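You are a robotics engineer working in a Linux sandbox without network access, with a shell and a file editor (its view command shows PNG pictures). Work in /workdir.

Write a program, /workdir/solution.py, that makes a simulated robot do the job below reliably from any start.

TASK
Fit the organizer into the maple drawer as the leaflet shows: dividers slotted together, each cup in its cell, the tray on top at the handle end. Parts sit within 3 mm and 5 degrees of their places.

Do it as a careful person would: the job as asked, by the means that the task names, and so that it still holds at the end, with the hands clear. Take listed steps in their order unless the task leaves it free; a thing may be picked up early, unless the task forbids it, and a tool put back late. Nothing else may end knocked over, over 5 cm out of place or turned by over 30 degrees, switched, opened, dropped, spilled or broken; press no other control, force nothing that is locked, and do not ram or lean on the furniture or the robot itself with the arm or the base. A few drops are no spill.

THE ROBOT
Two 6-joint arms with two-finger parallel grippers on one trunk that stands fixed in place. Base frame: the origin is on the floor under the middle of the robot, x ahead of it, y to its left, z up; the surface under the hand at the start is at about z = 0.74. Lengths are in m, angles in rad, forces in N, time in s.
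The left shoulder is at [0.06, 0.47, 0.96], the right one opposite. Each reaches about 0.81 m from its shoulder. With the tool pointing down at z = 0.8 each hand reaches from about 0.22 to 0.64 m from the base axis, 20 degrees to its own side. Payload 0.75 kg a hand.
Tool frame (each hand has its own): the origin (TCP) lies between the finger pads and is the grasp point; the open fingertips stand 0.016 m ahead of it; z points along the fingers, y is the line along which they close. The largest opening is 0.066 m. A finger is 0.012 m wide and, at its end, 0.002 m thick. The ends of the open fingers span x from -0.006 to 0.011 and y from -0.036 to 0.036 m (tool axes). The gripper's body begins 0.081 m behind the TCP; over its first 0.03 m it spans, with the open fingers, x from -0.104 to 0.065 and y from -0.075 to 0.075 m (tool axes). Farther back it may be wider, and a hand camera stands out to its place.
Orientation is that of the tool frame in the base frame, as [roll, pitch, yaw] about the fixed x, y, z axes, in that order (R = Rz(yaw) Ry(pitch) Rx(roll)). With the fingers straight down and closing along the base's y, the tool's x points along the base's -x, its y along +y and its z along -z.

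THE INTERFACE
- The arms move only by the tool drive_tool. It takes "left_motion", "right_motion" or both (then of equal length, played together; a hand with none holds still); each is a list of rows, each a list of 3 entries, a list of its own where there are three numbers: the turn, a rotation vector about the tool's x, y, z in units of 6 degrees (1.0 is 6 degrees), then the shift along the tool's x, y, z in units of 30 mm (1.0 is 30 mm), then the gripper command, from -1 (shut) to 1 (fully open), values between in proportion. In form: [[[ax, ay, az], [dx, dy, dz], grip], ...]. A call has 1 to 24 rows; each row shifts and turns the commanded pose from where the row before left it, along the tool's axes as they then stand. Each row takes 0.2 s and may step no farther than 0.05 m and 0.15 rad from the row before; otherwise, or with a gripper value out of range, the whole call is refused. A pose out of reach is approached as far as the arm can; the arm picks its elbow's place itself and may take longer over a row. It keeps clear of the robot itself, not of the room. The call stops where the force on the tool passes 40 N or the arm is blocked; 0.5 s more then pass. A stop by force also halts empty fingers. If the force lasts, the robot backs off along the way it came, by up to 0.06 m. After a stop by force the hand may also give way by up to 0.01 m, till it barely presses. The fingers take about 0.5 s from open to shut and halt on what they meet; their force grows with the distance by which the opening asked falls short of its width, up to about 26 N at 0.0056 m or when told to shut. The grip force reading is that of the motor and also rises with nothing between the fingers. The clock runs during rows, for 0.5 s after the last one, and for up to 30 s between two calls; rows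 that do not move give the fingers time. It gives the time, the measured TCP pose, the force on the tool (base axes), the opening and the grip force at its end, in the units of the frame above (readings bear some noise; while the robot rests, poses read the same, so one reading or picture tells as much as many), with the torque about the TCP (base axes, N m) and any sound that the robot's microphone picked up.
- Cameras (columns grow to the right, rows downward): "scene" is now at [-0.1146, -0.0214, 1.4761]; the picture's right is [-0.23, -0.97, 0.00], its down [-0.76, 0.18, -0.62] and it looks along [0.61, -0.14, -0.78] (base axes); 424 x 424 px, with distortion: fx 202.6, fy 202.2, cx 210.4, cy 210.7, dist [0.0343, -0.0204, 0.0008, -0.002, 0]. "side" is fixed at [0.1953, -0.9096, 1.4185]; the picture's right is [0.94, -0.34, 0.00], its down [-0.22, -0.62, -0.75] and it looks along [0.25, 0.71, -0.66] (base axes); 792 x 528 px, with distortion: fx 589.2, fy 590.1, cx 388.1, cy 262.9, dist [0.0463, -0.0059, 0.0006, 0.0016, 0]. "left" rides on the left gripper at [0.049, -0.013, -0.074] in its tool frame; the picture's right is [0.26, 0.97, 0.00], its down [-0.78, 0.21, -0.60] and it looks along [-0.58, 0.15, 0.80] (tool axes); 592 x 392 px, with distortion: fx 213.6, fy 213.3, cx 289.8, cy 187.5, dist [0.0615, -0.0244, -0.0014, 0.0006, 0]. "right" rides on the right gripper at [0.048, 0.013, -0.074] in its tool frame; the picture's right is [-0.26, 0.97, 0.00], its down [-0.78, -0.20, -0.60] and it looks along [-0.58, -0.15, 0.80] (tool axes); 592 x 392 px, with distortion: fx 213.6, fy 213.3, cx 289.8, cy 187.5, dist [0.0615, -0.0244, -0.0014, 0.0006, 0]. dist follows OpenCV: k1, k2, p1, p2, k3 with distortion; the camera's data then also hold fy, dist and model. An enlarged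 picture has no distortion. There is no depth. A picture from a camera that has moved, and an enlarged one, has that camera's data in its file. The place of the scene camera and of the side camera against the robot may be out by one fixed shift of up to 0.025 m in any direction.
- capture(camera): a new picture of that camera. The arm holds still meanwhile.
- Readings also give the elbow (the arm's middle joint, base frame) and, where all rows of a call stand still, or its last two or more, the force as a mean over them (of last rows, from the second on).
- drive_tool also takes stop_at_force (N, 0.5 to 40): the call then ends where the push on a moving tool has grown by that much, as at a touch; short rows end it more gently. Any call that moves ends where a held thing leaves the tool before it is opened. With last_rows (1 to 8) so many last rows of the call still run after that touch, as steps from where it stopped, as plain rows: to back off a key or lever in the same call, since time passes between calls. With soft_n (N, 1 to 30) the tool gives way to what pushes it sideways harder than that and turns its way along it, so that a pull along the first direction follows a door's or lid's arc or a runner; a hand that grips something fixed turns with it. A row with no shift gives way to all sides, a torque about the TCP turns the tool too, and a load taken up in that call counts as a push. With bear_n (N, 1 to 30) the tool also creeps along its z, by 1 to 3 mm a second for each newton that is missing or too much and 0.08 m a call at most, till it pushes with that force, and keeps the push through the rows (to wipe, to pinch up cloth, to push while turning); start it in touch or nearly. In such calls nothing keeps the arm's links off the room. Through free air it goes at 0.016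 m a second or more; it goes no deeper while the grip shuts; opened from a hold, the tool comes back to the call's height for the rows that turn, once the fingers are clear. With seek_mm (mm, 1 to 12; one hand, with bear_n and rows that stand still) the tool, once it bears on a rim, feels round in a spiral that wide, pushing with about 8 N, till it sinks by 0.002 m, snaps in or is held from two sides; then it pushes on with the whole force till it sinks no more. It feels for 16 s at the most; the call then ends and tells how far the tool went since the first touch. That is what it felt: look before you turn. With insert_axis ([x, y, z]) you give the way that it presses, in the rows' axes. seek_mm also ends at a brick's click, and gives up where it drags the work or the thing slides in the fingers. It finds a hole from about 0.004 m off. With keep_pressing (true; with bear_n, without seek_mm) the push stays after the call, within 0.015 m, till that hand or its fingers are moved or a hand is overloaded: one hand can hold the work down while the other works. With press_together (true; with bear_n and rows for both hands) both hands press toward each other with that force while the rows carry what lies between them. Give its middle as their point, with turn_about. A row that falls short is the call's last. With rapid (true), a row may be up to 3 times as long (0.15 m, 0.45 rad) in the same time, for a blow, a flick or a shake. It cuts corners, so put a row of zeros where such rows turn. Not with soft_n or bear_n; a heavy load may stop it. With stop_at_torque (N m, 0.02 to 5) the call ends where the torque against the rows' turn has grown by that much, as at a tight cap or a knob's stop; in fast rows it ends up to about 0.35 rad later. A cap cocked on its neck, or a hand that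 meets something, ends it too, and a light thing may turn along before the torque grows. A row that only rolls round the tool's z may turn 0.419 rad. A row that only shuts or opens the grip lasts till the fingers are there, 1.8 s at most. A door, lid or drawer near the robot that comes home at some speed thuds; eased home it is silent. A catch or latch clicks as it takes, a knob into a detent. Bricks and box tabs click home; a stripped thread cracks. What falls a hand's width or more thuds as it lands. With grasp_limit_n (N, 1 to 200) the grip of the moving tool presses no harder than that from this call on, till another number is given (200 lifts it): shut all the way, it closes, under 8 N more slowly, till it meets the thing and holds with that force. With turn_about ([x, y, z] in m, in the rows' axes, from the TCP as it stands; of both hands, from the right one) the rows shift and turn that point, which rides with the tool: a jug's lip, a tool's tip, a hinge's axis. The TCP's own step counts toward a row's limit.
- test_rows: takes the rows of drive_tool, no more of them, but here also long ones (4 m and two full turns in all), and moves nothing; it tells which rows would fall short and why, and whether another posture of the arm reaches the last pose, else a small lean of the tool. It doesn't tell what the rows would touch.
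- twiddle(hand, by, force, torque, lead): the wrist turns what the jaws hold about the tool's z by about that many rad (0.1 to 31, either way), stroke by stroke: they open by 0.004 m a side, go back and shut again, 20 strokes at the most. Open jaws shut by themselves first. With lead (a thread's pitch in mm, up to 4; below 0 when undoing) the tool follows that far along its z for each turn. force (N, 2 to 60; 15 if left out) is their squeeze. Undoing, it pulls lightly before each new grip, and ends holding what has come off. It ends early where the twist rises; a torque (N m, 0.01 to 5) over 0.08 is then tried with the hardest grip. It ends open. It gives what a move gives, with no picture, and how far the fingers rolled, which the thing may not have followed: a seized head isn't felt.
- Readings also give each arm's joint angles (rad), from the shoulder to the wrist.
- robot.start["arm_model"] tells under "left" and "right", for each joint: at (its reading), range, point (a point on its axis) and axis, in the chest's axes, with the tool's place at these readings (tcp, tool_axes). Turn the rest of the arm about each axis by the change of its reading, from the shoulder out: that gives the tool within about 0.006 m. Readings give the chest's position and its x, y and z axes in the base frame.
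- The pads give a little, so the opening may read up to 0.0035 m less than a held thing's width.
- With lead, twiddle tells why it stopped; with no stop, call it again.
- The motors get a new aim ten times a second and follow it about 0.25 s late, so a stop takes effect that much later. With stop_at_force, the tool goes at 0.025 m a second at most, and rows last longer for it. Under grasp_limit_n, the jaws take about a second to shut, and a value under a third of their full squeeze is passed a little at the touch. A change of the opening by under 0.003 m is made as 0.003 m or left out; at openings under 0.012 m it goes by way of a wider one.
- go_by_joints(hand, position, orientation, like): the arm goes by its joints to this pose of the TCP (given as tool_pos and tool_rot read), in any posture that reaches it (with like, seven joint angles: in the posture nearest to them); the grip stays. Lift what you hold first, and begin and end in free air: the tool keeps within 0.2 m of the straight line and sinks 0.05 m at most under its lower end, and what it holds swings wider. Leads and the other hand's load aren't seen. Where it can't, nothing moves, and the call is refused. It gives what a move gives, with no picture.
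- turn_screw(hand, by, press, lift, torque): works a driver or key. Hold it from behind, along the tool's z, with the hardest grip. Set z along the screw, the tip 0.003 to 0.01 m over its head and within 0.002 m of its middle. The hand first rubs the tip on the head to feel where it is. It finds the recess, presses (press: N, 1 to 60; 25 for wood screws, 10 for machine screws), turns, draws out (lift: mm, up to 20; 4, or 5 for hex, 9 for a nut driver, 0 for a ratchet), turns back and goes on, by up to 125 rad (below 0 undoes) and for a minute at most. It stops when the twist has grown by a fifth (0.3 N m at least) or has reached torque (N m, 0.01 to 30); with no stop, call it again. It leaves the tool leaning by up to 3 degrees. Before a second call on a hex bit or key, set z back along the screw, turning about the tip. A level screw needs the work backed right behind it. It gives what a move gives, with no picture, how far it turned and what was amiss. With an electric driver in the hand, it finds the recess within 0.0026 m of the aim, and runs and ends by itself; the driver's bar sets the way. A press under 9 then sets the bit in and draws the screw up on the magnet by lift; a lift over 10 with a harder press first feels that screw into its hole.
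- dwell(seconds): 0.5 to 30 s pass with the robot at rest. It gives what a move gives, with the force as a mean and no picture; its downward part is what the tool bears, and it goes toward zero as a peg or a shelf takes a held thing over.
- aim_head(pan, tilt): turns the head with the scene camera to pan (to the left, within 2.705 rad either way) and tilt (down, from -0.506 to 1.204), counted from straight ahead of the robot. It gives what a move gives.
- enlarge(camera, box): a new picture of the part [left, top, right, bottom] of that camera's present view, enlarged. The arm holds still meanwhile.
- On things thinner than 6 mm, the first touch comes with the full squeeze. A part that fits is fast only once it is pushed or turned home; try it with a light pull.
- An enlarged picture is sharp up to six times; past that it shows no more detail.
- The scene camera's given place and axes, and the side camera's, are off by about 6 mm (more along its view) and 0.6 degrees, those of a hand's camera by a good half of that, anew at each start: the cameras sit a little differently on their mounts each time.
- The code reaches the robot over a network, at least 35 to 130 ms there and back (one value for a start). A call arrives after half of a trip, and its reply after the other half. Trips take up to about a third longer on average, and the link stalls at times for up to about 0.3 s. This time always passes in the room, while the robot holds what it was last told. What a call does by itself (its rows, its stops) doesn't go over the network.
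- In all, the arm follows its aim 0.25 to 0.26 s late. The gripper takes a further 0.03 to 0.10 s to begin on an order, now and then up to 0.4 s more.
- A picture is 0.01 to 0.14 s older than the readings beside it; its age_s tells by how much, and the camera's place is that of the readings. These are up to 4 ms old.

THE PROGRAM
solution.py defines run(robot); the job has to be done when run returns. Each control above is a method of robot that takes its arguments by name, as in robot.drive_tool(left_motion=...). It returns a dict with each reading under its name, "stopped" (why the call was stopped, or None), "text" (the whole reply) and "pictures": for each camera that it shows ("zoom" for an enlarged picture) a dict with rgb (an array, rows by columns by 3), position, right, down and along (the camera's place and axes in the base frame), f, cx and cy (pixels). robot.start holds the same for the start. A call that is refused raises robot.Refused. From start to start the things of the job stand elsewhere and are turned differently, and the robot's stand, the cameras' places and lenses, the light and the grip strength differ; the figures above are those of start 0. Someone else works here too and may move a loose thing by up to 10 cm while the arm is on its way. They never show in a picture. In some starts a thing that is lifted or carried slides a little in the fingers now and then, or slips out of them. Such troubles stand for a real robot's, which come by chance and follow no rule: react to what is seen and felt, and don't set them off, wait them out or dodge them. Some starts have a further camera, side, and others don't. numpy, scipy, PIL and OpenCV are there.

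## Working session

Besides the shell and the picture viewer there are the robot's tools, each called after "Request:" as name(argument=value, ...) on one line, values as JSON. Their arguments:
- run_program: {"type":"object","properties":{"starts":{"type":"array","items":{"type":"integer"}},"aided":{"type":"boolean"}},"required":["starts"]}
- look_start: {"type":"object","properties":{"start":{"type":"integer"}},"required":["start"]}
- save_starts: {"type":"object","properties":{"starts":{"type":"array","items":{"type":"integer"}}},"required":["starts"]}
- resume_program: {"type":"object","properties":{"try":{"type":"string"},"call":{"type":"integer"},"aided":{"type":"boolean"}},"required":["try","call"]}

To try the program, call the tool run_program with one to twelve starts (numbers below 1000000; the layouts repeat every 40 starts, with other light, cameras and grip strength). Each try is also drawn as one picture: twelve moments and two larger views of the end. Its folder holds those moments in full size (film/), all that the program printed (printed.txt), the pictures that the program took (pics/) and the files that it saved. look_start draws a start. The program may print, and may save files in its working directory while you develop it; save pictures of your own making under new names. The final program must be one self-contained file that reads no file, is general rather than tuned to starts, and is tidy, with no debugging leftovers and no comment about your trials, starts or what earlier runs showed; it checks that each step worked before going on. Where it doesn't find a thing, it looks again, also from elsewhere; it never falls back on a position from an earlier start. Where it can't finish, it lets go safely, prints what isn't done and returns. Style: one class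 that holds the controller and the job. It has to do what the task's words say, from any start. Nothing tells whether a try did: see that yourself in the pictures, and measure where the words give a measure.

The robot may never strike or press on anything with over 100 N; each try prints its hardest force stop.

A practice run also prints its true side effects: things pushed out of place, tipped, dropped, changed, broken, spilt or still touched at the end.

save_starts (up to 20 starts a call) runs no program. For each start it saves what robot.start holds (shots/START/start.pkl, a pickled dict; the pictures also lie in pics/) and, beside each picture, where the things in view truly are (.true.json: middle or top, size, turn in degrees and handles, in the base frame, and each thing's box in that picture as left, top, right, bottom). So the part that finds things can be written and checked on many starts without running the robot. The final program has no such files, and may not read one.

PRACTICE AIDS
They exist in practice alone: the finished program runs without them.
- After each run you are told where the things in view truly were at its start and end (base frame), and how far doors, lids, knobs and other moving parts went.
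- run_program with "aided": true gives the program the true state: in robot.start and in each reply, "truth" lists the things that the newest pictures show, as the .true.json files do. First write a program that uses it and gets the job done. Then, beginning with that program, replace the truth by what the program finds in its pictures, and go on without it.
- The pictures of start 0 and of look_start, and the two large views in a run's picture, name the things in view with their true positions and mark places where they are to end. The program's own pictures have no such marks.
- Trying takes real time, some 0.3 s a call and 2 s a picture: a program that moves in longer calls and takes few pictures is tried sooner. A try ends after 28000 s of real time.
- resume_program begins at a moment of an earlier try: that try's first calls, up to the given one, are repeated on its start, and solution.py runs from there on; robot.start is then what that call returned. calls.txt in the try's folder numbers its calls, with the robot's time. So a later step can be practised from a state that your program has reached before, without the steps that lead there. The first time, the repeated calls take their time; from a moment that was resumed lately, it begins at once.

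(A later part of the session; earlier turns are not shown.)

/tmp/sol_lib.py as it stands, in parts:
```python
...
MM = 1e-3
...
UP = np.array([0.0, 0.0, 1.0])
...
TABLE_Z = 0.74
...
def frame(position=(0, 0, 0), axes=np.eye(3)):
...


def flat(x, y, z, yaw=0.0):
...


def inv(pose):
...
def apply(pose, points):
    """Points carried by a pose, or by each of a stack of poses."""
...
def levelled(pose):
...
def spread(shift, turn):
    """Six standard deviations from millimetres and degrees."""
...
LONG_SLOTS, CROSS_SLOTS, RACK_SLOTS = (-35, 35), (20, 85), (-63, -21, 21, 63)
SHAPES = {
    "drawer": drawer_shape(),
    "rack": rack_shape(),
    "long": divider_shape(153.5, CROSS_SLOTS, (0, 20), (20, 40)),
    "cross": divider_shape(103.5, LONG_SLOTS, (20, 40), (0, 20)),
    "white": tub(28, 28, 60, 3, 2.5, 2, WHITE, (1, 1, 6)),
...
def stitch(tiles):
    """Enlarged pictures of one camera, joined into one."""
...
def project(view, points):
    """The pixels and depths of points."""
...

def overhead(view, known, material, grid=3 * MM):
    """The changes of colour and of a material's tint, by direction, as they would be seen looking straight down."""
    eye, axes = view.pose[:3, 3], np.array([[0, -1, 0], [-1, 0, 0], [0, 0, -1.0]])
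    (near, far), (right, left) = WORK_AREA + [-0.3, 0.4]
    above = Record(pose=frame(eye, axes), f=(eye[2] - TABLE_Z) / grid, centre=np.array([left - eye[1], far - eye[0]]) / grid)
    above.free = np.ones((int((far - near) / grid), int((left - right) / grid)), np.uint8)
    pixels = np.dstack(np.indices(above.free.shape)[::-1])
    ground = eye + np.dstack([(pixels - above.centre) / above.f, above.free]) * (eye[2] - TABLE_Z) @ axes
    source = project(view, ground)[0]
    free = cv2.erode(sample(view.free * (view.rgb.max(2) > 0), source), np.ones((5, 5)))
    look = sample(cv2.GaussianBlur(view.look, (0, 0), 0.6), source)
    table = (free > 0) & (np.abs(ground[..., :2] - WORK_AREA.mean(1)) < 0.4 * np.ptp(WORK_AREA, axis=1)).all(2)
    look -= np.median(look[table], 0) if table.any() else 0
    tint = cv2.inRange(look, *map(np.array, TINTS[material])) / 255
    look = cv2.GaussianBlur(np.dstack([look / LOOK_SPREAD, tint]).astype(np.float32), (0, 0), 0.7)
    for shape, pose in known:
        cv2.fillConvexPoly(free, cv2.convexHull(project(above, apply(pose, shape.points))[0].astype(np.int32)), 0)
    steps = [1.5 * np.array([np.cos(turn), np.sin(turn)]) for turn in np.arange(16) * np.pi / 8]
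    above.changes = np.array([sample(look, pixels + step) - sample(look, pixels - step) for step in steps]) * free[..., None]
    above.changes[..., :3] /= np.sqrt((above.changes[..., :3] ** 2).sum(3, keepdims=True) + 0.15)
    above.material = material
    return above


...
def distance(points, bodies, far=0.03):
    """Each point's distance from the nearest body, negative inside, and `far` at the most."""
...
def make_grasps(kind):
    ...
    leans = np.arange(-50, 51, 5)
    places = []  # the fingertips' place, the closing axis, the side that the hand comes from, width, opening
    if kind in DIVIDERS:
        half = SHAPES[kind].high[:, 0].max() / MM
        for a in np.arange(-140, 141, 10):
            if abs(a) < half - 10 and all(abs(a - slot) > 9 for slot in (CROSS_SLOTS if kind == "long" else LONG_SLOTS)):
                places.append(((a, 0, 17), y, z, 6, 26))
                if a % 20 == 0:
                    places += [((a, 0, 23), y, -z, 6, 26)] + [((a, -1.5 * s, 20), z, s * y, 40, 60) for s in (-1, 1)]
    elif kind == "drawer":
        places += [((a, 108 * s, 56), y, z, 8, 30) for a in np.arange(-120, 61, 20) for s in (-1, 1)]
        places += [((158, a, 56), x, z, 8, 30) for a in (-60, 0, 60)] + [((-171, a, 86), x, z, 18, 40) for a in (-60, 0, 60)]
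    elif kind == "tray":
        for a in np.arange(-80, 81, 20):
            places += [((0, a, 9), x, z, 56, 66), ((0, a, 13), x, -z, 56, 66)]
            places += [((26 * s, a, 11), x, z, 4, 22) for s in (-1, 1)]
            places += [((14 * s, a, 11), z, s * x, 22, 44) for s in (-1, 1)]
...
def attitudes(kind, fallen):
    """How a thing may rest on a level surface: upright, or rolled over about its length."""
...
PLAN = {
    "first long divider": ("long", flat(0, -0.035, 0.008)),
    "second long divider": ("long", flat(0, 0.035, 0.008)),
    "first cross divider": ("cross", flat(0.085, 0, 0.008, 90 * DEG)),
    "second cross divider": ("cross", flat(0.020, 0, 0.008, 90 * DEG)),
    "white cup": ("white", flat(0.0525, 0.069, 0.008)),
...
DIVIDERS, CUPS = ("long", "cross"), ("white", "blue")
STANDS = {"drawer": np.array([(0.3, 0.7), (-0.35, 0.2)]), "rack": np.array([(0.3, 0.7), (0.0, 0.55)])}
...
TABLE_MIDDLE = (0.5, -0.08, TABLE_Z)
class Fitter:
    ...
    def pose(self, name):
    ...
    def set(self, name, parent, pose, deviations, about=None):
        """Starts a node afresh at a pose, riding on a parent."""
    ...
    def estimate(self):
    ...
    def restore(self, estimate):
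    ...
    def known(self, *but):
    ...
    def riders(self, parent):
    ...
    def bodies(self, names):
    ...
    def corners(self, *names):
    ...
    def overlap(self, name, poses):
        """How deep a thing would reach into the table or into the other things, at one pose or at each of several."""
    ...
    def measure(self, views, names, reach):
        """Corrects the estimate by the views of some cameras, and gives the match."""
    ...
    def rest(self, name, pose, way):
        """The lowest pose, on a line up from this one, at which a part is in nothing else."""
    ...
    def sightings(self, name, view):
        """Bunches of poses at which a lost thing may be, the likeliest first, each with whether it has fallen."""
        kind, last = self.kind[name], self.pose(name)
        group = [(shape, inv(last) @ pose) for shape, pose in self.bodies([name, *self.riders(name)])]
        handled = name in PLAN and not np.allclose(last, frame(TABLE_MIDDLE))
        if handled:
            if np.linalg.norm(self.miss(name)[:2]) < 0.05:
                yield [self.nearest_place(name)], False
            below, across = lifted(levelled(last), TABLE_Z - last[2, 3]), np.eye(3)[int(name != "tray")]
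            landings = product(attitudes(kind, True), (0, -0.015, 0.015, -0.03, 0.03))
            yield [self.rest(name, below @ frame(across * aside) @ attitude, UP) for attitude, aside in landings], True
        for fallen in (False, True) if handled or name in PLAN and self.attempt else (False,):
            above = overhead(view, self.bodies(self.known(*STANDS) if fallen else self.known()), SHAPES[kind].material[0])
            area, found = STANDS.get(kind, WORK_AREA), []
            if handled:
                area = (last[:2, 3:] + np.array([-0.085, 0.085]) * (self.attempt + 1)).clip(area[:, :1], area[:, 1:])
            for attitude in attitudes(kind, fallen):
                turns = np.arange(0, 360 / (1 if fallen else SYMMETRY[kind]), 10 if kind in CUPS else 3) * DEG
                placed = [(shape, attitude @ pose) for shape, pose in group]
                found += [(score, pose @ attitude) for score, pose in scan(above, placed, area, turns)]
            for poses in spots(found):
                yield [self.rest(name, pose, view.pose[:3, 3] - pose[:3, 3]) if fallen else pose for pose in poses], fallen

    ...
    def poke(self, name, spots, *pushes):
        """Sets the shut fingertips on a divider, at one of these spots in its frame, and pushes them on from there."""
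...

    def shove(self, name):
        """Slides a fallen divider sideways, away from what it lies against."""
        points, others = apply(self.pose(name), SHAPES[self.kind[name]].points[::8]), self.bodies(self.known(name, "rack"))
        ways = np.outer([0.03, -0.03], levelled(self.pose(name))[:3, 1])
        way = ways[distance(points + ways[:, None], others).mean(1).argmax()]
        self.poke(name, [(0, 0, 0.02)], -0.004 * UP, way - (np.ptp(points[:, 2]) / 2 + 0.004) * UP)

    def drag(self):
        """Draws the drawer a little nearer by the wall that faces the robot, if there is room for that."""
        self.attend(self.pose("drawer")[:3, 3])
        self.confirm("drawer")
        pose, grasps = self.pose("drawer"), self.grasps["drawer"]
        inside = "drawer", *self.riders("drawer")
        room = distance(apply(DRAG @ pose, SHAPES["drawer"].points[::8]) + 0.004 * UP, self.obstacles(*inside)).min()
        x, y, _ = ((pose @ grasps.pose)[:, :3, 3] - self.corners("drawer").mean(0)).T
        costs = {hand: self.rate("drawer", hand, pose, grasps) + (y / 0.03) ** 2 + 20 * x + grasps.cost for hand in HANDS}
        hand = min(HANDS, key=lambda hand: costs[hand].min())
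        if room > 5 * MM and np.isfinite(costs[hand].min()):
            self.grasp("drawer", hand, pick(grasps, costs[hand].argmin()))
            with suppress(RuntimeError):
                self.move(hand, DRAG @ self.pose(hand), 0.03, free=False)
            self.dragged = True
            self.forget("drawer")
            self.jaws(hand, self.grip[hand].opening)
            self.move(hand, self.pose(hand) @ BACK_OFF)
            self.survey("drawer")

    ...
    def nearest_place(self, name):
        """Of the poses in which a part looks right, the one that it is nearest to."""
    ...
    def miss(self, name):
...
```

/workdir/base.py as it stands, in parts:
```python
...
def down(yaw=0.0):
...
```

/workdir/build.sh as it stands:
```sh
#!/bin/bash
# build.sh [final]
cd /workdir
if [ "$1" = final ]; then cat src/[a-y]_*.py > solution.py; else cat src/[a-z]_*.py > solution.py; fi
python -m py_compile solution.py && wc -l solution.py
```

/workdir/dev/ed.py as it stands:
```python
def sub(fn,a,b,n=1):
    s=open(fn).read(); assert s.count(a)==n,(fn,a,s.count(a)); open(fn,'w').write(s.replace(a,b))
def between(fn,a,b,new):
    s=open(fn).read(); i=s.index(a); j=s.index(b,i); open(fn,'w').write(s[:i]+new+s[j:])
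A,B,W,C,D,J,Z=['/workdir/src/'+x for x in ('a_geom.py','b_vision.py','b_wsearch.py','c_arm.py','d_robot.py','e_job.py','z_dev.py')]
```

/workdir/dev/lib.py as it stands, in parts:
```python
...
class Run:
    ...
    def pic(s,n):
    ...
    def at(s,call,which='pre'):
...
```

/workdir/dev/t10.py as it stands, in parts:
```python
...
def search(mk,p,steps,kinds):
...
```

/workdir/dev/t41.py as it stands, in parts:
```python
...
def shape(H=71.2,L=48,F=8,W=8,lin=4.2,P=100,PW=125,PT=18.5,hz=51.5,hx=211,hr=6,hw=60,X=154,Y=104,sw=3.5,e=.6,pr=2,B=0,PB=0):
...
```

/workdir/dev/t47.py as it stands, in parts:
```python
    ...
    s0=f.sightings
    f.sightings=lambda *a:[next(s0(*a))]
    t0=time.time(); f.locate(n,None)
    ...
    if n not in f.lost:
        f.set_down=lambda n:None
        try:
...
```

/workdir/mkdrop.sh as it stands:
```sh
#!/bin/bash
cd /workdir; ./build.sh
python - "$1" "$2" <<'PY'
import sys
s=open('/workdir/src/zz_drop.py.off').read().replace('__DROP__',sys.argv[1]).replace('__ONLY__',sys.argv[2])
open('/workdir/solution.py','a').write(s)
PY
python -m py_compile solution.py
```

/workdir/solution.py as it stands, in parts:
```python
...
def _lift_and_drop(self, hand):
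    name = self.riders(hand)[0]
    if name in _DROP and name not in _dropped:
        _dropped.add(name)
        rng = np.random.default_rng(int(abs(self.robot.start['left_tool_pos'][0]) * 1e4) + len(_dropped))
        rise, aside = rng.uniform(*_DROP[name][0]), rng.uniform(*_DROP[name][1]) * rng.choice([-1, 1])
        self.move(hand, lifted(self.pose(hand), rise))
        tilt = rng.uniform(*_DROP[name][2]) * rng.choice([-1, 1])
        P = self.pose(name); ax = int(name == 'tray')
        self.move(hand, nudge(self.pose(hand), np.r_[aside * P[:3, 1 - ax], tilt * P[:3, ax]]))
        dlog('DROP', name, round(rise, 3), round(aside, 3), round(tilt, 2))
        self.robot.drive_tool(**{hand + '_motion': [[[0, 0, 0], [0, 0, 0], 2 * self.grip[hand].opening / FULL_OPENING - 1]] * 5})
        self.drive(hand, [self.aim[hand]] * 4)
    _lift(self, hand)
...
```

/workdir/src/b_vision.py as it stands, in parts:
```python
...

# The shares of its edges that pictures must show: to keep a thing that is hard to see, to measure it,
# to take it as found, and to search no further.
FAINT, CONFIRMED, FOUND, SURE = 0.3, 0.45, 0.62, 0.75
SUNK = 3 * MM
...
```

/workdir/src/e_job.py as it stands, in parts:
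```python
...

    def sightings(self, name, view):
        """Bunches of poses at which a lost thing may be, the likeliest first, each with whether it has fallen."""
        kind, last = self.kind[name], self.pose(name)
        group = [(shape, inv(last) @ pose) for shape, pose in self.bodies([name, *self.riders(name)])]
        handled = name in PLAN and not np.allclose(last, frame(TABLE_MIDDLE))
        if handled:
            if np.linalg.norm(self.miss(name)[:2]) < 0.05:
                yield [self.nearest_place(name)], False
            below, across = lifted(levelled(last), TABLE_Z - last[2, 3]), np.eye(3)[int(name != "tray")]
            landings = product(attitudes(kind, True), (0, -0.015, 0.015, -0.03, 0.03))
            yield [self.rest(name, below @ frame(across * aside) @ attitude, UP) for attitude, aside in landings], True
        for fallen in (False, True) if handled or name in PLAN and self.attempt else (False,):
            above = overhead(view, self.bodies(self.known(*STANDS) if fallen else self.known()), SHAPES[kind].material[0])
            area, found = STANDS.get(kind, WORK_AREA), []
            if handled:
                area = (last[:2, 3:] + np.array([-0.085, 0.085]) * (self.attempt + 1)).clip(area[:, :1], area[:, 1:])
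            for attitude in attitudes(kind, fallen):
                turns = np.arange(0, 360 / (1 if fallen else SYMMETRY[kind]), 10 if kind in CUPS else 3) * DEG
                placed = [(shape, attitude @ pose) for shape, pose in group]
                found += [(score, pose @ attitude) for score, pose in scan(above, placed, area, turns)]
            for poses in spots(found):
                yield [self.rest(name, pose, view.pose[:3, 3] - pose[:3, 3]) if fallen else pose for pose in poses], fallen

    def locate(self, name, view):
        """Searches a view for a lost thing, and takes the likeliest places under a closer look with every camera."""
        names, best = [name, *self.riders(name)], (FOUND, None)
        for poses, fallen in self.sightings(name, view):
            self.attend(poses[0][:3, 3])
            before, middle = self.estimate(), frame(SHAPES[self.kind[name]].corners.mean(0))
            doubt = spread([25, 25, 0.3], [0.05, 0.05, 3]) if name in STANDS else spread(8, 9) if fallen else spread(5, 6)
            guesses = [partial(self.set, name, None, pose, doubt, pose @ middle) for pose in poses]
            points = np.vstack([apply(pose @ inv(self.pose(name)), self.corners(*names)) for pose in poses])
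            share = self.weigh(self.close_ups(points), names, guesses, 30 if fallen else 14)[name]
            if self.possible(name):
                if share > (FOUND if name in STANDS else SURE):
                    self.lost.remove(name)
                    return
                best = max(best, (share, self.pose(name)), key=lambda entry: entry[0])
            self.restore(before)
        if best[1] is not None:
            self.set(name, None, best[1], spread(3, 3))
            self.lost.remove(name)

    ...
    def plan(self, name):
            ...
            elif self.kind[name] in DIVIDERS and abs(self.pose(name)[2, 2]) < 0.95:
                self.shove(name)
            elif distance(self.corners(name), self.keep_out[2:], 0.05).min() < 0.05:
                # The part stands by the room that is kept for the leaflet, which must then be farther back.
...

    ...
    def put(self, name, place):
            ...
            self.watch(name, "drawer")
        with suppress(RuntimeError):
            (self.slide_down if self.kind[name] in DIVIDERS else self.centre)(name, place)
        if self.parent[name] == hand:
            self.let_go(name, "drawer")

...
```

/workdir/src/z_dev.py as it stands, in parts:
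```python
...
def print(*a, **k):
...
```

```bash
cd /workdir; cat > /tmp/e.py <<'EOF'
import sys; sys.path.insert(0,'/workdir/dev')
from ed import *
sub(W,'def overhead(view, known, material, grid=3 * MM):','def overhead(view, known, material, among, grid=3 * MM):')
sub(W,'''as they would be seen looking straight down."""''','''as they would be seen looking straight down.

    The known bodies are struck out; for a search among them, only their edges."""''')
sub(W,'''        cv2.fillConvexPoly(free, cv2.convexHull(project(above, apply(pose, shape.points))[0].astype(np.int32)), 0)
''','''        edges = project(above, apply(pose, shape.points))[0].round().astype(np.int32)
        if among:
            cv2.polylines(free, np.stack([edges, edges], 1), False, 0, 2)
        else:
            cv2.fillConvexPoly(free, cv2.convexHull(edges), 0)
''')
sub(J,'overhead(view, self.bodies(self.known(*STANDS) if fallen else self.known()), SHAPES[kind].material[0])','overhead(view, self.bodies(self.known()), SHAPES[kind].material[0], fallen)')
sub(C,'z, s * y, 40, 60)','z, s * y, 40, 52)')
between(J,'    def shove(self, name):','    def drag(self):','''    def shove(self, name):
        """Slides a fallen divider away from what it lies against, with the fingertips in one of its slots."""
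        points = apply(self.pose(name), SHAPES[self.kind[name]].points[::8])
        ways = np.array(list(product((-0.035, 0.035), (-0.03, 0.03), [0]))) @ levelled(self.pose(name))[:3, :3].T
        room = distance(points + ways[:, None], self.bodies(self.known(name))).mean(1)
        slot = (CROSS_SLOTS[0], 0, 26) if self.kind[name] == "long" else (LONG_SLOTS[0], 0, 14)
        sink = (np.ptp(points[:, 2]) / 2 + 4 * MM) * UP
        self.poke(name, np.array([slot]) * MM, -4 * MM * UP, ways[np.argmax(room - 0.02 * ways[:, 0])] - sink)

''')
EOF
python /tmp/e.py; cat > dev/t49.py <<'EOF'
# the scans on recorded panoramas after a drop
from lib import *
for arg in sys.argv[1:]:
    run,call=arg.split(':'); call=int(call); R=Run(run); f=R.f
    sn=[x for x in R.snaps if x['call']==call and 'locate' in x][0]; vars(f).update(deepcopy(sn['pre'])); n=sn['locate']
    view=f.view('scene',stitch([R.pic(c) for c in (call-2,call-1,call)]))
    t0=time.time(); print(arg,n,np.round(f.pose(n)[:3,3],3),'attempt',f.attempt)
    for poses,fallen,*_ in f.sightings(n,view):
        if fallen and len(poses)<10: print('  ',[ (np.round(apply(p,SHAPES[f.kind[n]].corners).mean(0),3).tolist(),round(np.degrees(np.arctan2(p[1,0],p[0,0]))),round(np.degrees(np.arccos(p[2,2])))) for p in poses[:3]])
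    print('  ',round(time.time()-t0,1),'s')
EOF
cd dev; python t49.py 022_start181:333 022_start177:367 022_start172:290 022_start186:84 021_start160:282
```

```text
022_start181:333 first cross divider [0.57  0.237 0.813] attempt 1/workdir/dev/t49.py:9: RuntimeWarning: invalid value encountered in arccos
  if fallen and len(poses)<10: print('  ',[ (np.round(apply(p,SHAPES[f.kind[n]].corners).mean(0),3).tolist(),round(np.degrees(np.arctan2(p[1,0],p[0,0]))),round(np.degrees(np.arccos(p[2,2])))) for p in poses[:3]])
Traceback (most recent call last):
  File "/workdir/dev/t49.py", line 9, in <module>
    if fallen and len(poses)<10: print('  ',[ (np.round(apply(p,SHAPES[f.kind[n]].corners).mean(0),3).tolist(),round(np.degrees(np.arctan2(p[1,0],p[0,0]))),round(np.degrees(np.arccos(p[2,2])))) for p in poses[:3]])
                                                                                                                                                            ~~~~~^^^^^^^^^^^^^^^^^^^^^^^^^^^^^^^
ValueError: cannot convert float NaN to integer
```

```bash
cd /workdir/dev; sed -i 's/np.arccos(p\[2,2\])/np.arccos(p[2,2].clip(-1,1))/' t49.py; python t49.py 022_start181:333 022_start177:367 022_start172:290 022_start186:84 021_start160:282
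```

```text
022_start181:333 first cross divider [0.57  0.237 0.813] attempt 1
   [([0.596, 0.122, 0.763], -3, 0), ([0.584, 0.122, 0.763], 177, 0), ([0.559, 0.125, 0.763], 177, 0)]
   [([0.442, 0.087, 0.775], -99, 45), ([0.44, 0.093, 0.78], -90, 90), ([0.44, 0.056, 0.776], 93, 90)]
   [([0.561, 0.182, 0.767], 9, 0), ([0.532, 0.184, 0.775], -171, 45), ([0.547, 0.219, 0.779], -162, 45)]
   [([0.501, 0.171, 0.763], 12, 0), ([0.467, 0.192, 0.75], -45, 90), ([0.47, 0.186, 0.75], 138, 90)]
   5.2 s
022_start177:367 first cross divider [0.545 0.231 0.804] attempt 1
   [([0.527, 0.17, 0.746], -9, 90), ([0.527, 0.17, 0.746], 171, 90), ([0.523, 0.145, 0.759], -9, 45)]
   [([0.507, 0.138, 0.759], 171, 45), ([0.51, 0.138, 0.759], -9, 45), ([0.548, 0.132, 0.759], 171, 45)]
   [([0.388, 0.27, 0.761], -99, 45), ([0.391, 0.285, 0.761], 81, 45), ([0.364, 0.214, 0.775], -9, 45)]
   [([0.413, 0.106, 0.773], -87, 45), ([0.41, 0.062, 0.79], -90, 90), ([0.407, 0.08, 0.78], -81, 90)]
   5.6 s
022_start172:290 first cross divider [0.53  0.187 0.792] attempt 1
   [([0.359, 0.012, 0.763], -87, 45), ([0.359, 0.012, 0.763], 93, 45), ([0.356, 0.014, 0.788], 96, 90)]
   [([0.504, 0.228, 0.79], 3, 90), ([0.514, 0.232, 0.79], 3, 90), ([0.51, 0.228, 0.79], -177, 90)]
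   [([0.461, 0.18, 0.754], 0, 90), ([0.464, 0.18, 0.754], 180, 90), ([0.487, 0.161, 0.763], 0, 0)]
   [([0.728, 0.309, 0.746], -90, 90), ([0.725, 0.328, 0.746], 84, 90), ([0.714, 0.354, 0.75], 72, 90)]
   6.6 s
022_start186:84 first long divider [0.5   0.253 0.806] attempt 1
   [([0.429, 0.235, 0.781], 21, 0), ([0.457, 0.246, 0.781], -159, 0), ([0.44, 0.255, 0.79], -159, 90)]
   [([0.496, 0.26, 0.781], -159, 0), ([0.477, 0.268, 0.79], -159, 90), ([0.47, 0.286, 0.803], 24, 45)]
   [([0.432, 0.27, 0.803], 24, 45), ([0.472, 0.294, 0.79], -156, 90)]
   [([0.344, 0.1, 0.79], 99, 90), ([0.341, 0.093, 0.79], 99, 90), ([0.357, 0.069, 0.782], 93, 90)]
   8.3 s
021_start160:282 first cross divider [0.492 0.139 0.833] attempt 1
   [([0.372, 0.009, 0.827], 180, 45), ([0.378, 0.001, 0.814], 0, 90), ([0.372, 0.009, 0.827], 0, 45)]
   [([0.653, -0.027, 0.759], 105, 45), ([0.653, -0.027, 0.759], -75, 45)]
   [([0.325, -0.034, 0.759], 90, 45), ([0.325, -0.034, 0.759], -90, 45), ([0.318, -0.031, 0.784], 87, 90)]
   [([0.465, 0.142, 0.779], -162, 0), ([0.45, 0.148, 0.79], 21, 90), ([0.461, 0.155, 0.79], 21, 90)]
   8.0 s
```

```bash
cd /workdir; cat > /tmp/e.py <<'EOF'
import sys; sys.path.insert(0,'/workdir/dev')
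from ed import *
sub(B,'''# The shares of its edges that pictures must show: to keep a thing that is hard to see, to measure it,
# to take it as found, and to search no further.
FAINT, CONFIRMED, FOUND, SURE = 0.3, 0.45, 0.62, 0.75''','''# The shares of its edges that pictures must show: to keep a thing that is hard to see, to measure it,
# to take it as found where it is expected, or anywhere else, and to search no further.
FAINT, CONFIRMED, LIKELY, FOUND, SURE = 0.3, 0.45, 0.55, 0.62, 0.75''')
between(J,'    def sightings(self, name, view):','        for fallen in (False, True)','''    def sightings(self, name, view):
        """Bunches of poses at which a lost thing may be, the likeliest first; each with whether it has fallen,
        and the share of its edges that ends the search."""
        kind, last = self.kind[name], self.pose(name)
        group = [(shape, inv(last) @ pose) for shape, pose in self.bodies([name, *self.riders(name)])]
        handled = name in PLAN and not np.allclose(last, frame(TABLE_MIDDLE))
        if handled and np.linalg.norm(self.miss(name)[:2]) < 0.05:
            yield [self.nearest_place(name)], False, SURE
        for turn in (0, 0.26, -0.26) if kind in DIVIDERS else ():
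            below = [levelled(last) @ flat(0, aside * MM, TABLE_Z - last[2, 3], turn) for aside in (0, -15, 15, -30, 30)]
            yield [self.rest(name, pose @ attitude, UP) for attitude in attitudes(kind, True) for pose in below], True, LIKELY
''')
sub(J,'''                area = (last[:2, 3:] + np.array([-0.085, 0.085]) * (self.attempt + 1)).clip(area[:, :1], area[:, 1:])''',
'''                reach = 0.085 * (2 if kind in DIVIDERS else self.attempt + 1)
                area = (last[:2, 3:] + [-reach, reach]).clip(area[:, :1], area[:, 1:])''')
sub(J,'''                yield [self.rest(name, pose, view.pose[:3, 3] - pose[:3, 3]) if fallen else pose for pose in poses], fallen
''','''                poses = [self.rest(name, pose, view.pose[:3, 3] - pose[:3, 3]) if fallen else pose for pose in poses]
                yield poses, fallen, FOUND if name in STANDS else SURE
''')
sub(J,'for poses, fallen in self.sightings(name, view):','for poses, fallen, enough in self.sightings(name, view):')
sub(J,'if share > (FOUND if name in STANDS else SURE):','if share > enough:')
sub(J,'''                self.shove(name)
''','''                with suppress(RuntimeError):
                    self.shove(name)
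''')
EOF
python /tmp/e.py; cd dev; sed -i 's/f.sightings=lambda \*a:\[next(s0(\*a))\]/f.sightings=lambda *a:__import__("itertools").islice(s0(*a),3)/' t47.py; python t47.py 022_start181:336 022_start177:370 022_start172:293 022_start172:347 022_start186:87 022_start186:143 | cut -c1-160; python t48.py 022_start172:331 022_start172:388 | grep -v '^   '
```

```text
022_start181:336 29s True [0.57  0.231 0.832] up [-0.   -0.33  0.94] share [[0.11 0.08 0.8 ]] ov 2.7 [-153, -198, -147, -26, -152, -38, -37, -18, -31, 0, -190, 
022_start177:370 10s False [0.536 0.176 0.744] up [-0.15 -0.99 -0.  ] share [[0.7  0.41 0.92]] ov 0.0 [-130, 8, -129, -185, -16, -37, -24, -37, 17, -218, -184, 
022_start172:331 [0.532 0.19  0.764] [-0.09  1.   -0.01]
left reachable 292 free 0 both 0 rated 0
right reachable 0 free 0 both 0 rated 0
022_start172:388 [0.535 0.185 0.763] [-0.11  0.99 -0.01]
left reachable 283 free 0 both 0 rated 0
right reachable 0 free 0 both 0 rated 0Traceback (most recent call last):
  File "/workdir/dev/t47.py", line 22, in <module>
    p=f.plan(n); print('   plan',round(p.cost,1),p.hand,gdesc(p.grasp),np.round(p.grasp.pose[:3,2],2),gdesc(p.second) if hasattr(p,'second') else '')
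  File "/tmp/sol_lib.py", line 1308, in plan
    self.shove(name)
    ~~~~~~~~~~^^^^^^
  File "/tmp/sol_lib.py", line 1516, in shove
    self.poke(name, np.array([slot]) * MM, -4 * MM * UP, ways[np.argmax(room - 0.02 * ways[:, 0])] - sink)
    ~~~~~~~~~^^^^^^^^^^^^^^^^^^^^^^^^^^^^^^^^^^^^^^^^^^^^^^^^^^^^^^^^^^^^^^^^^^^^^^^^^^^^^^^^^^^^^^^^^^^^^
  File "/tmp/sol_lib.py", line 1494, in poke
    self.jaws(hand, 0.0)
    ~~~~~~~~~^^^^^^^^^^^
  File "/tmp/sol_lib.py", line 1043, in jaws
    self.drive(hand, [self.aim[hand]] * 2)
    ~~~~~~~~~~^^^^^^^^^^^^^^^^^^^^^^^^^^^^
  File "/tmp/sol_lib.py", line 992, in drive
    reply = self.robot.drive_tool(**{hand + "_motion": rows[first:first + 24]})
            ^^^^^^^^^^^^^^^^^^^^^
AttributeError: 'types.SimpleNamespace' object has no attribute 'drive_tool'
```

```bash
cd /workdir/dev; sed -i 's/f.set_down=lambda n:None/f.set_down=f.shove=lambda n:None/' t47.py; cat > t50.py <<'EOF'
from lib import *
R=Run('022_start181'); f,pics,names=R.at(336); n=names[0]
S=list(__import__('itertools').islice(f.sightings(n,None),3))
views={c:f.view(c,p) for c,p in pics.items()}; st=f.estimate(); mid=frame(SHAPES['cross'].corners.mean(0))
for p in S[1][0][15:]:
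    f.restore(st); f.set(n,None,p,spread(8,9),p@mid); c0=f.corners(n).mean(0)
    x=f.measure(views,[n],30); P=f.pose(n)
    print(np.round(c0,3),'->',np.round(f.corners(n).mean(0),3),round(np.degrees(np.arctan2(P[1,0],P[0,0]))),np.round(P[:3,2],2),round(x.merit),np.round(x.share.T,2),x.count.T,round(f.overlap(n,P)*1e3,1))
EOF
python t50.py
```

```text
[0.575 0.218 0.764] -> [0.565 0.214 0.763] 16 [ 0.27 -0.96  0.01] 51 [[0.52 0.47 0.52]] [[ 89 137  23]] 0.1
[0.574 0.203 0.764] -> [0.565 0.214 0.764] 16 [ 0.27 -0.96  0.  ] 51 [[0.5  0.46 0.52]] [[ 90 137  25]] 0.0
[0.575 0.233 0.79 ] -> [0.58  0.238 0.8  ] 5 [ 0.1  -0.97  0.22] -24 [[0.12 0.25 0.37]] [[ 81 112  43]] 1.4
[0.574 0.188 0.764] -> [0.574 0.188 0.764] 13 [ 0.23 -0.97  0.  ] -24 [[0.2  0.14 0.4 ]] [[ 90 134  10]] 0.0
[0.576 0.248 0.79 ] -> [0.576 0.248 0.79 ] 13 [ 0.23 -0.97  0.  ] -47 [[0.09 0.17 0.13]] [[ 44 121 108]] 0.0
[0.565 0.257 0.79 ] -> [0.565 0.257 0.79 ] 13 [-0.23  0.97  0.  ] -40 [[0.2  0.16 0.13]] [[ 41 127 113]] 0.7
[0.565 0.242 0.79 ] -> [0.565 0.242 0.79 ] 13 [-0.23  0.97  0.  ] -48 [[0.24 0.11 0.14]] [[ 49 135 108]] 0.0
[0.566 0.272 0.79 ] -> [0.569 0.277 0.781] 18 [-0.35  0.87 -0.36] -25 [[0.1  0.08 0.78]] [[70 91 27]] 5.2
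[0.565 0.227 0.79 ] -> [0.565 0.227 0.79 ] 13 [-0.23  0.97  0.  ] -43 [[0.09 0.26 0.15]] [[ 47 138  88]] 0.0
[0.566 0.287 0.79 ] -> [0.566 0.287 0.79 ] 13 [-0.23  0.97  0.  ] -33 [[0.13 0.1  0.37]] [[76 67 19]] 0.0
```

```bash
cd /workdir; cat > /tmp/e.py <<'EOF'
import sys; sys.path.insert(0,'/workdir/dev')
from ed import *
sub(B,'''# to take it as found where it is expected, or anywhere else, and to search no further.
FAINT, CONFIRMED, LIKELY, FOUND, SURE = 0.3, 0.45, 0.55, 0.62, 0.75''','''# to take it as found, and to search no further.
FAINT, CONFIRMED, FOUND, SURE = 0.3, 0.45, 0.62, 0.75''')
sub(J,'True, LIKELY','True, CONFIRMED')
sub('/workdir/src/zz_drop.py.off',' + len(_dropped))',' + list(PLAN).index(name))')
EOF
python /tmp/e.py; ./mkdrop.sh "{'first cross divider': ((.04,.07),(0,.006),(.25,.4)), 'white cup': ((.05,.1),(0,.02),(.1,.7)), 'tray': ((.05,.1),(0,.02),(.1,.7))}" "['first cross divider', 'white cup', 'tray']"
```

```text
1769 solution.py
```

Request:
run_program(starts=[172,177,181,189], aided=true)

```text
start 172: the program ran to its end; ended at 593 s after 407 calls; force stops 0; side effects: none; picture: runs/023_start172/film.png
truly, at the start (base frame, m): maple drawer case middle [0.505, -0.061, 0.79], turned -86.0 degrees; long divider middle [0.524, 0.33, 0.766], turned 2.0 degrees; cross divider middle [0.527, 0.246, 0.766], turned 2.0 degrees; long divider middle [0.525, 0.288, 0.766], turned 2.0 degrees; cross divider middle [0.528, 0.204, 0.766], turned 2.0 degrees; blue organizer cup middle [0.527, -0.348, 0.776], turned -43.0 degrees; white organizer cup middle [0.4, -0.387, 0.776], turned -43.0 degrees; sliding top tray middle [0.498, -0.475, 0.757], turned -93.0 degrees; divider board middle [0.526, 0.267, 0.75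], turned -88.0 degrees
truly, at the end (base frame, m): maple drawer case middle [0.505, -0.061, 0.79], turned -86.0 degrees; long divider middle [0.524, 0.33, 0.766], turned 2.0 degrees; cross divider middle [0.527, 0.246, 0.766], turned 2.0 degrees; long divider middle [0.525, 0.288, 0.766], turned 2.0 degrees; cross divider middle [0.512, -0.173, 0.768], turned 4.0 degrees; blue organizer cup middle [0.527, -0.348, 0.776], turned -43.0 degrees; white organizer cup middle [0.579, -0.137, 0.778], turned -86.0 degrees; sliding top tray middle [0.499, 0.011, 0.799], turned -86.0 degrees; cup board middle [0.501, -0.428, 0.743], turned -93.0 degrees; divider board middle [0.526, 0.267, 0.75], turned -88.0 degrees
first cross divider: it slipped out of the fingers
first cross divider: no way to carry it
first cross divider: no way to carry it
white cup: it slipped out of the fingers
tray: it slipped out of the fingers
Every part is in its place.
real 1171 cpu 154 calls 407 sim 593.0

start 177: the program ran to its end; ended at 701 s after 466 calls; force stops 0; side effects: none; picture: runs/023_start177/film.png
truly, at the start (base frame, m): maple drawer case middle [0.555, -0.071, 0.79], turned -90.0 degrees; long divider middle [0.562, 0.347, 0.766], turned -8.0 degrees; cross divider middle [0.55, 0.264, 0.766], turned -8.0 degrees; long divider middle [0.556, 0.306, 0.766], turned -8.0 degrees; cross divider middle [0.544, 0.222, 0.766], turned -8.0 degrees; blue organizer cup middle [0.689, -0.309, 0.774], turned 176.0 degrees; white organizer cup middle [0.467, -0.327, 0.776], turned -94.0 degrees; sliding top tray middle [0.522, -0.479, 0.757], turned -103.0 degrees; divider board middle [0.553, 0.285, 0.75], turned -98.0 degrees; cup board middle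 [0.529, -0.407, 0.743], turned -88.0 degrees
truly, at the end (base frame, m): maple drawer case middle [0.555, -0.071, 0.79], turned -90.0 degrees; long divider middle [0.562, 0.347, 0.766], turned -8.0 degrees; cross divider middle [0.55, 0.264, 0.766], turned -8.0 degrees; long divider middle [0.556, 0.305, 0.766], turned -8.0 degrees; cross divider middle [0.555, -0.183, 0.768], turned 180.0 degrees; blue organizer cup middle [0.689, -0.309, 0.774], turned 176.0 degrees; white organizer cup middle [0.624, -0.151, 0.778], turned -179.0 degrees; sliding top tray middle [0.556, 0.002, 0.799], turned -90.0 degrees; cup board middle [0.529, -0.407, 0.743], turned -88.0 degrees; divider board middle [0.553, 0.285, 0.75], turned -98.0 degrees
first cross divider: it slipped out of the fingers
first cross divider: the first cross divider isn't where it was
white cup: it slipped out of the fingers
white cup: it has turned too far in the fingers
white cup: it has turned too far in the fingers
tray: it slipped out of the fingers
Every part is in its place.
real 1386 cpu 173 calls 466 sim 700.3

start 181: the program ran to its end; ended at 408 s after 223 calls; force stops 0; side effects: none; picture: runs/023_start181/film.png
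truly, at the start (base frame, m): maple drawer case middle [0.576, -0.061, 0.79], turned -93.0 degrees; long divider middle [0.574, 0.352, 0.766], turned -3.0 degrees; cross divider middle [0.57, 0.268, 0.766], turned -3.0 degrees; long divider middle [0.572, 0.31, 0.766], turned -3.0 degrees; cross divider middle [0.568, 0.226, 0.766], turned -3.0 degrees; blue organizer cup middle [0.748, -0.35, 0.774], turned -105.0 degrees; white organizer cup middle [0.511, -0.33, 0.776], turned -102.0 degrees; sliding top tray middle [0.585, -0.465, 0.757], turned -101.0 degrees; divider board middle [0.571, 0.289, 0.75], turned -93.0 degrees; cup board middle [0.595, -0.419, 0.743], turned -101.0 degrees
truly, at the end (base frame, m): maple drawer case middle [0.576, -0.061, 0.79], turned -93.0 degrees; long divider middle [0.574, 0.352, 0.766], turned -3.0 degrees; cross divider middle [0.57, 0.268, 0.766], turned -3.0 degrees; long divider middle [0.572, 0.31, 0.766], turned -3.0 degrees; cross divider middle [0.568, 0.217, 0.763], turned -2.0 degrees; blue organizer cup middle [0.748, -0.35, 0.774], turned -105.0 degrees; white organizer cup middle [0.511, -0.33, 0.776], turned -102.0 degrees; sliding top tray middle [0.585, -0.465, 0.757], turned -101.0 degrees; divider board middle [0.571, 0.289, 0.75], turned -93.0 degrees; cup board middle [0.595, -0.419, 0.743], turned -101.0 degrees
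first cross divider: it slipped out of the fingers
first cross divider: the first cross divider isn't where it was
first cross divider: the first cross divider isn't where it was
first cross divider: the first cross divider isn't where it was
first cross divider: the first cross divider isn't where it was
first cross divider: the first cross divider isn't where it was
first cross divider: the first cross divider isn't where it was
first cross divider: the first cross divider isn't where it was
Not done: first cross divider, white cup, tray
real 773 cpu 140 calls 223 sim 408.0

start 189: the program ran to its end; ended at 582 s after 374 calls; force stops 0; side effects: none; picture: runs/023_start189/film.png
truly, at the start (base frame, m): maple drawer case middle [0.436, -0.168, 0.79], turned -104.0 degrees; long divider middle [0.444, 0.255, 0.766], turned 10.0 degrees; cross divider middle [0.459, 0.172, 0.766], turned 10.0 degrees; long divider middle [0.451, 0.213, 0.766], turned 10.0 degrees; cross divider middle [0.466, 0.131, 0.766], turned 10.0 degrees; blue organizer cup middle [0.584, -0.444, 0.776], turned -36.0 degrees; white organizer cup middle [0.362, -0.446, 0.776], turned -177.0 degrees; sliding top tray middle [0.496, -0.596, 0.755], turned -95.0 degrees; divider board middle [0.455, 0.193, 0.75], turned -80.0 degrees; cup board middle [0.445, -0.495, 0.743], turned -90.0 degrees; drawer leaflet middle [0.84, -0.264, 0.873], turned -70.0 degrees
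truly, at the end (base frame, m): maple drawer case middle [0.436, -0.168, 0.79], turned -104.0 degrees; long divider middle [0.443, 0.253, 0.766], turned 11.0 degrees; cross divider middle [0.459, 0.17, 0.766], turned 11.0 degrees; long divider middle [0.451, 0.212, 0.766], turned 11.0 degrees; cross divider middle [0.408, -0.277, 0.768], turned -14.0 degrees; blue organizer cup middle [0.584, -0.444, 0.776], turned -36.0 degrees; white organizer cup middle [0.484, -0.262, 0.778], turned -14.0 degrees; sliding top tray middle [0.454, -0.097, 0.799], turned -104.0 degrees; cup board middle [0.445, -0.495, 0.743], turned -90.0 degrees; divider board middle [0.455, 0.191, 0.75], turned -79.0 degrees
first cross divider: it slipped out of the fingers
first cross divider: no way to carry it
white cup: it slipped out of the fingers
tray: it slipped out of the fingers
Every part is in its place.
real 1140 cpu 157 calls 374 sim 581.5
```

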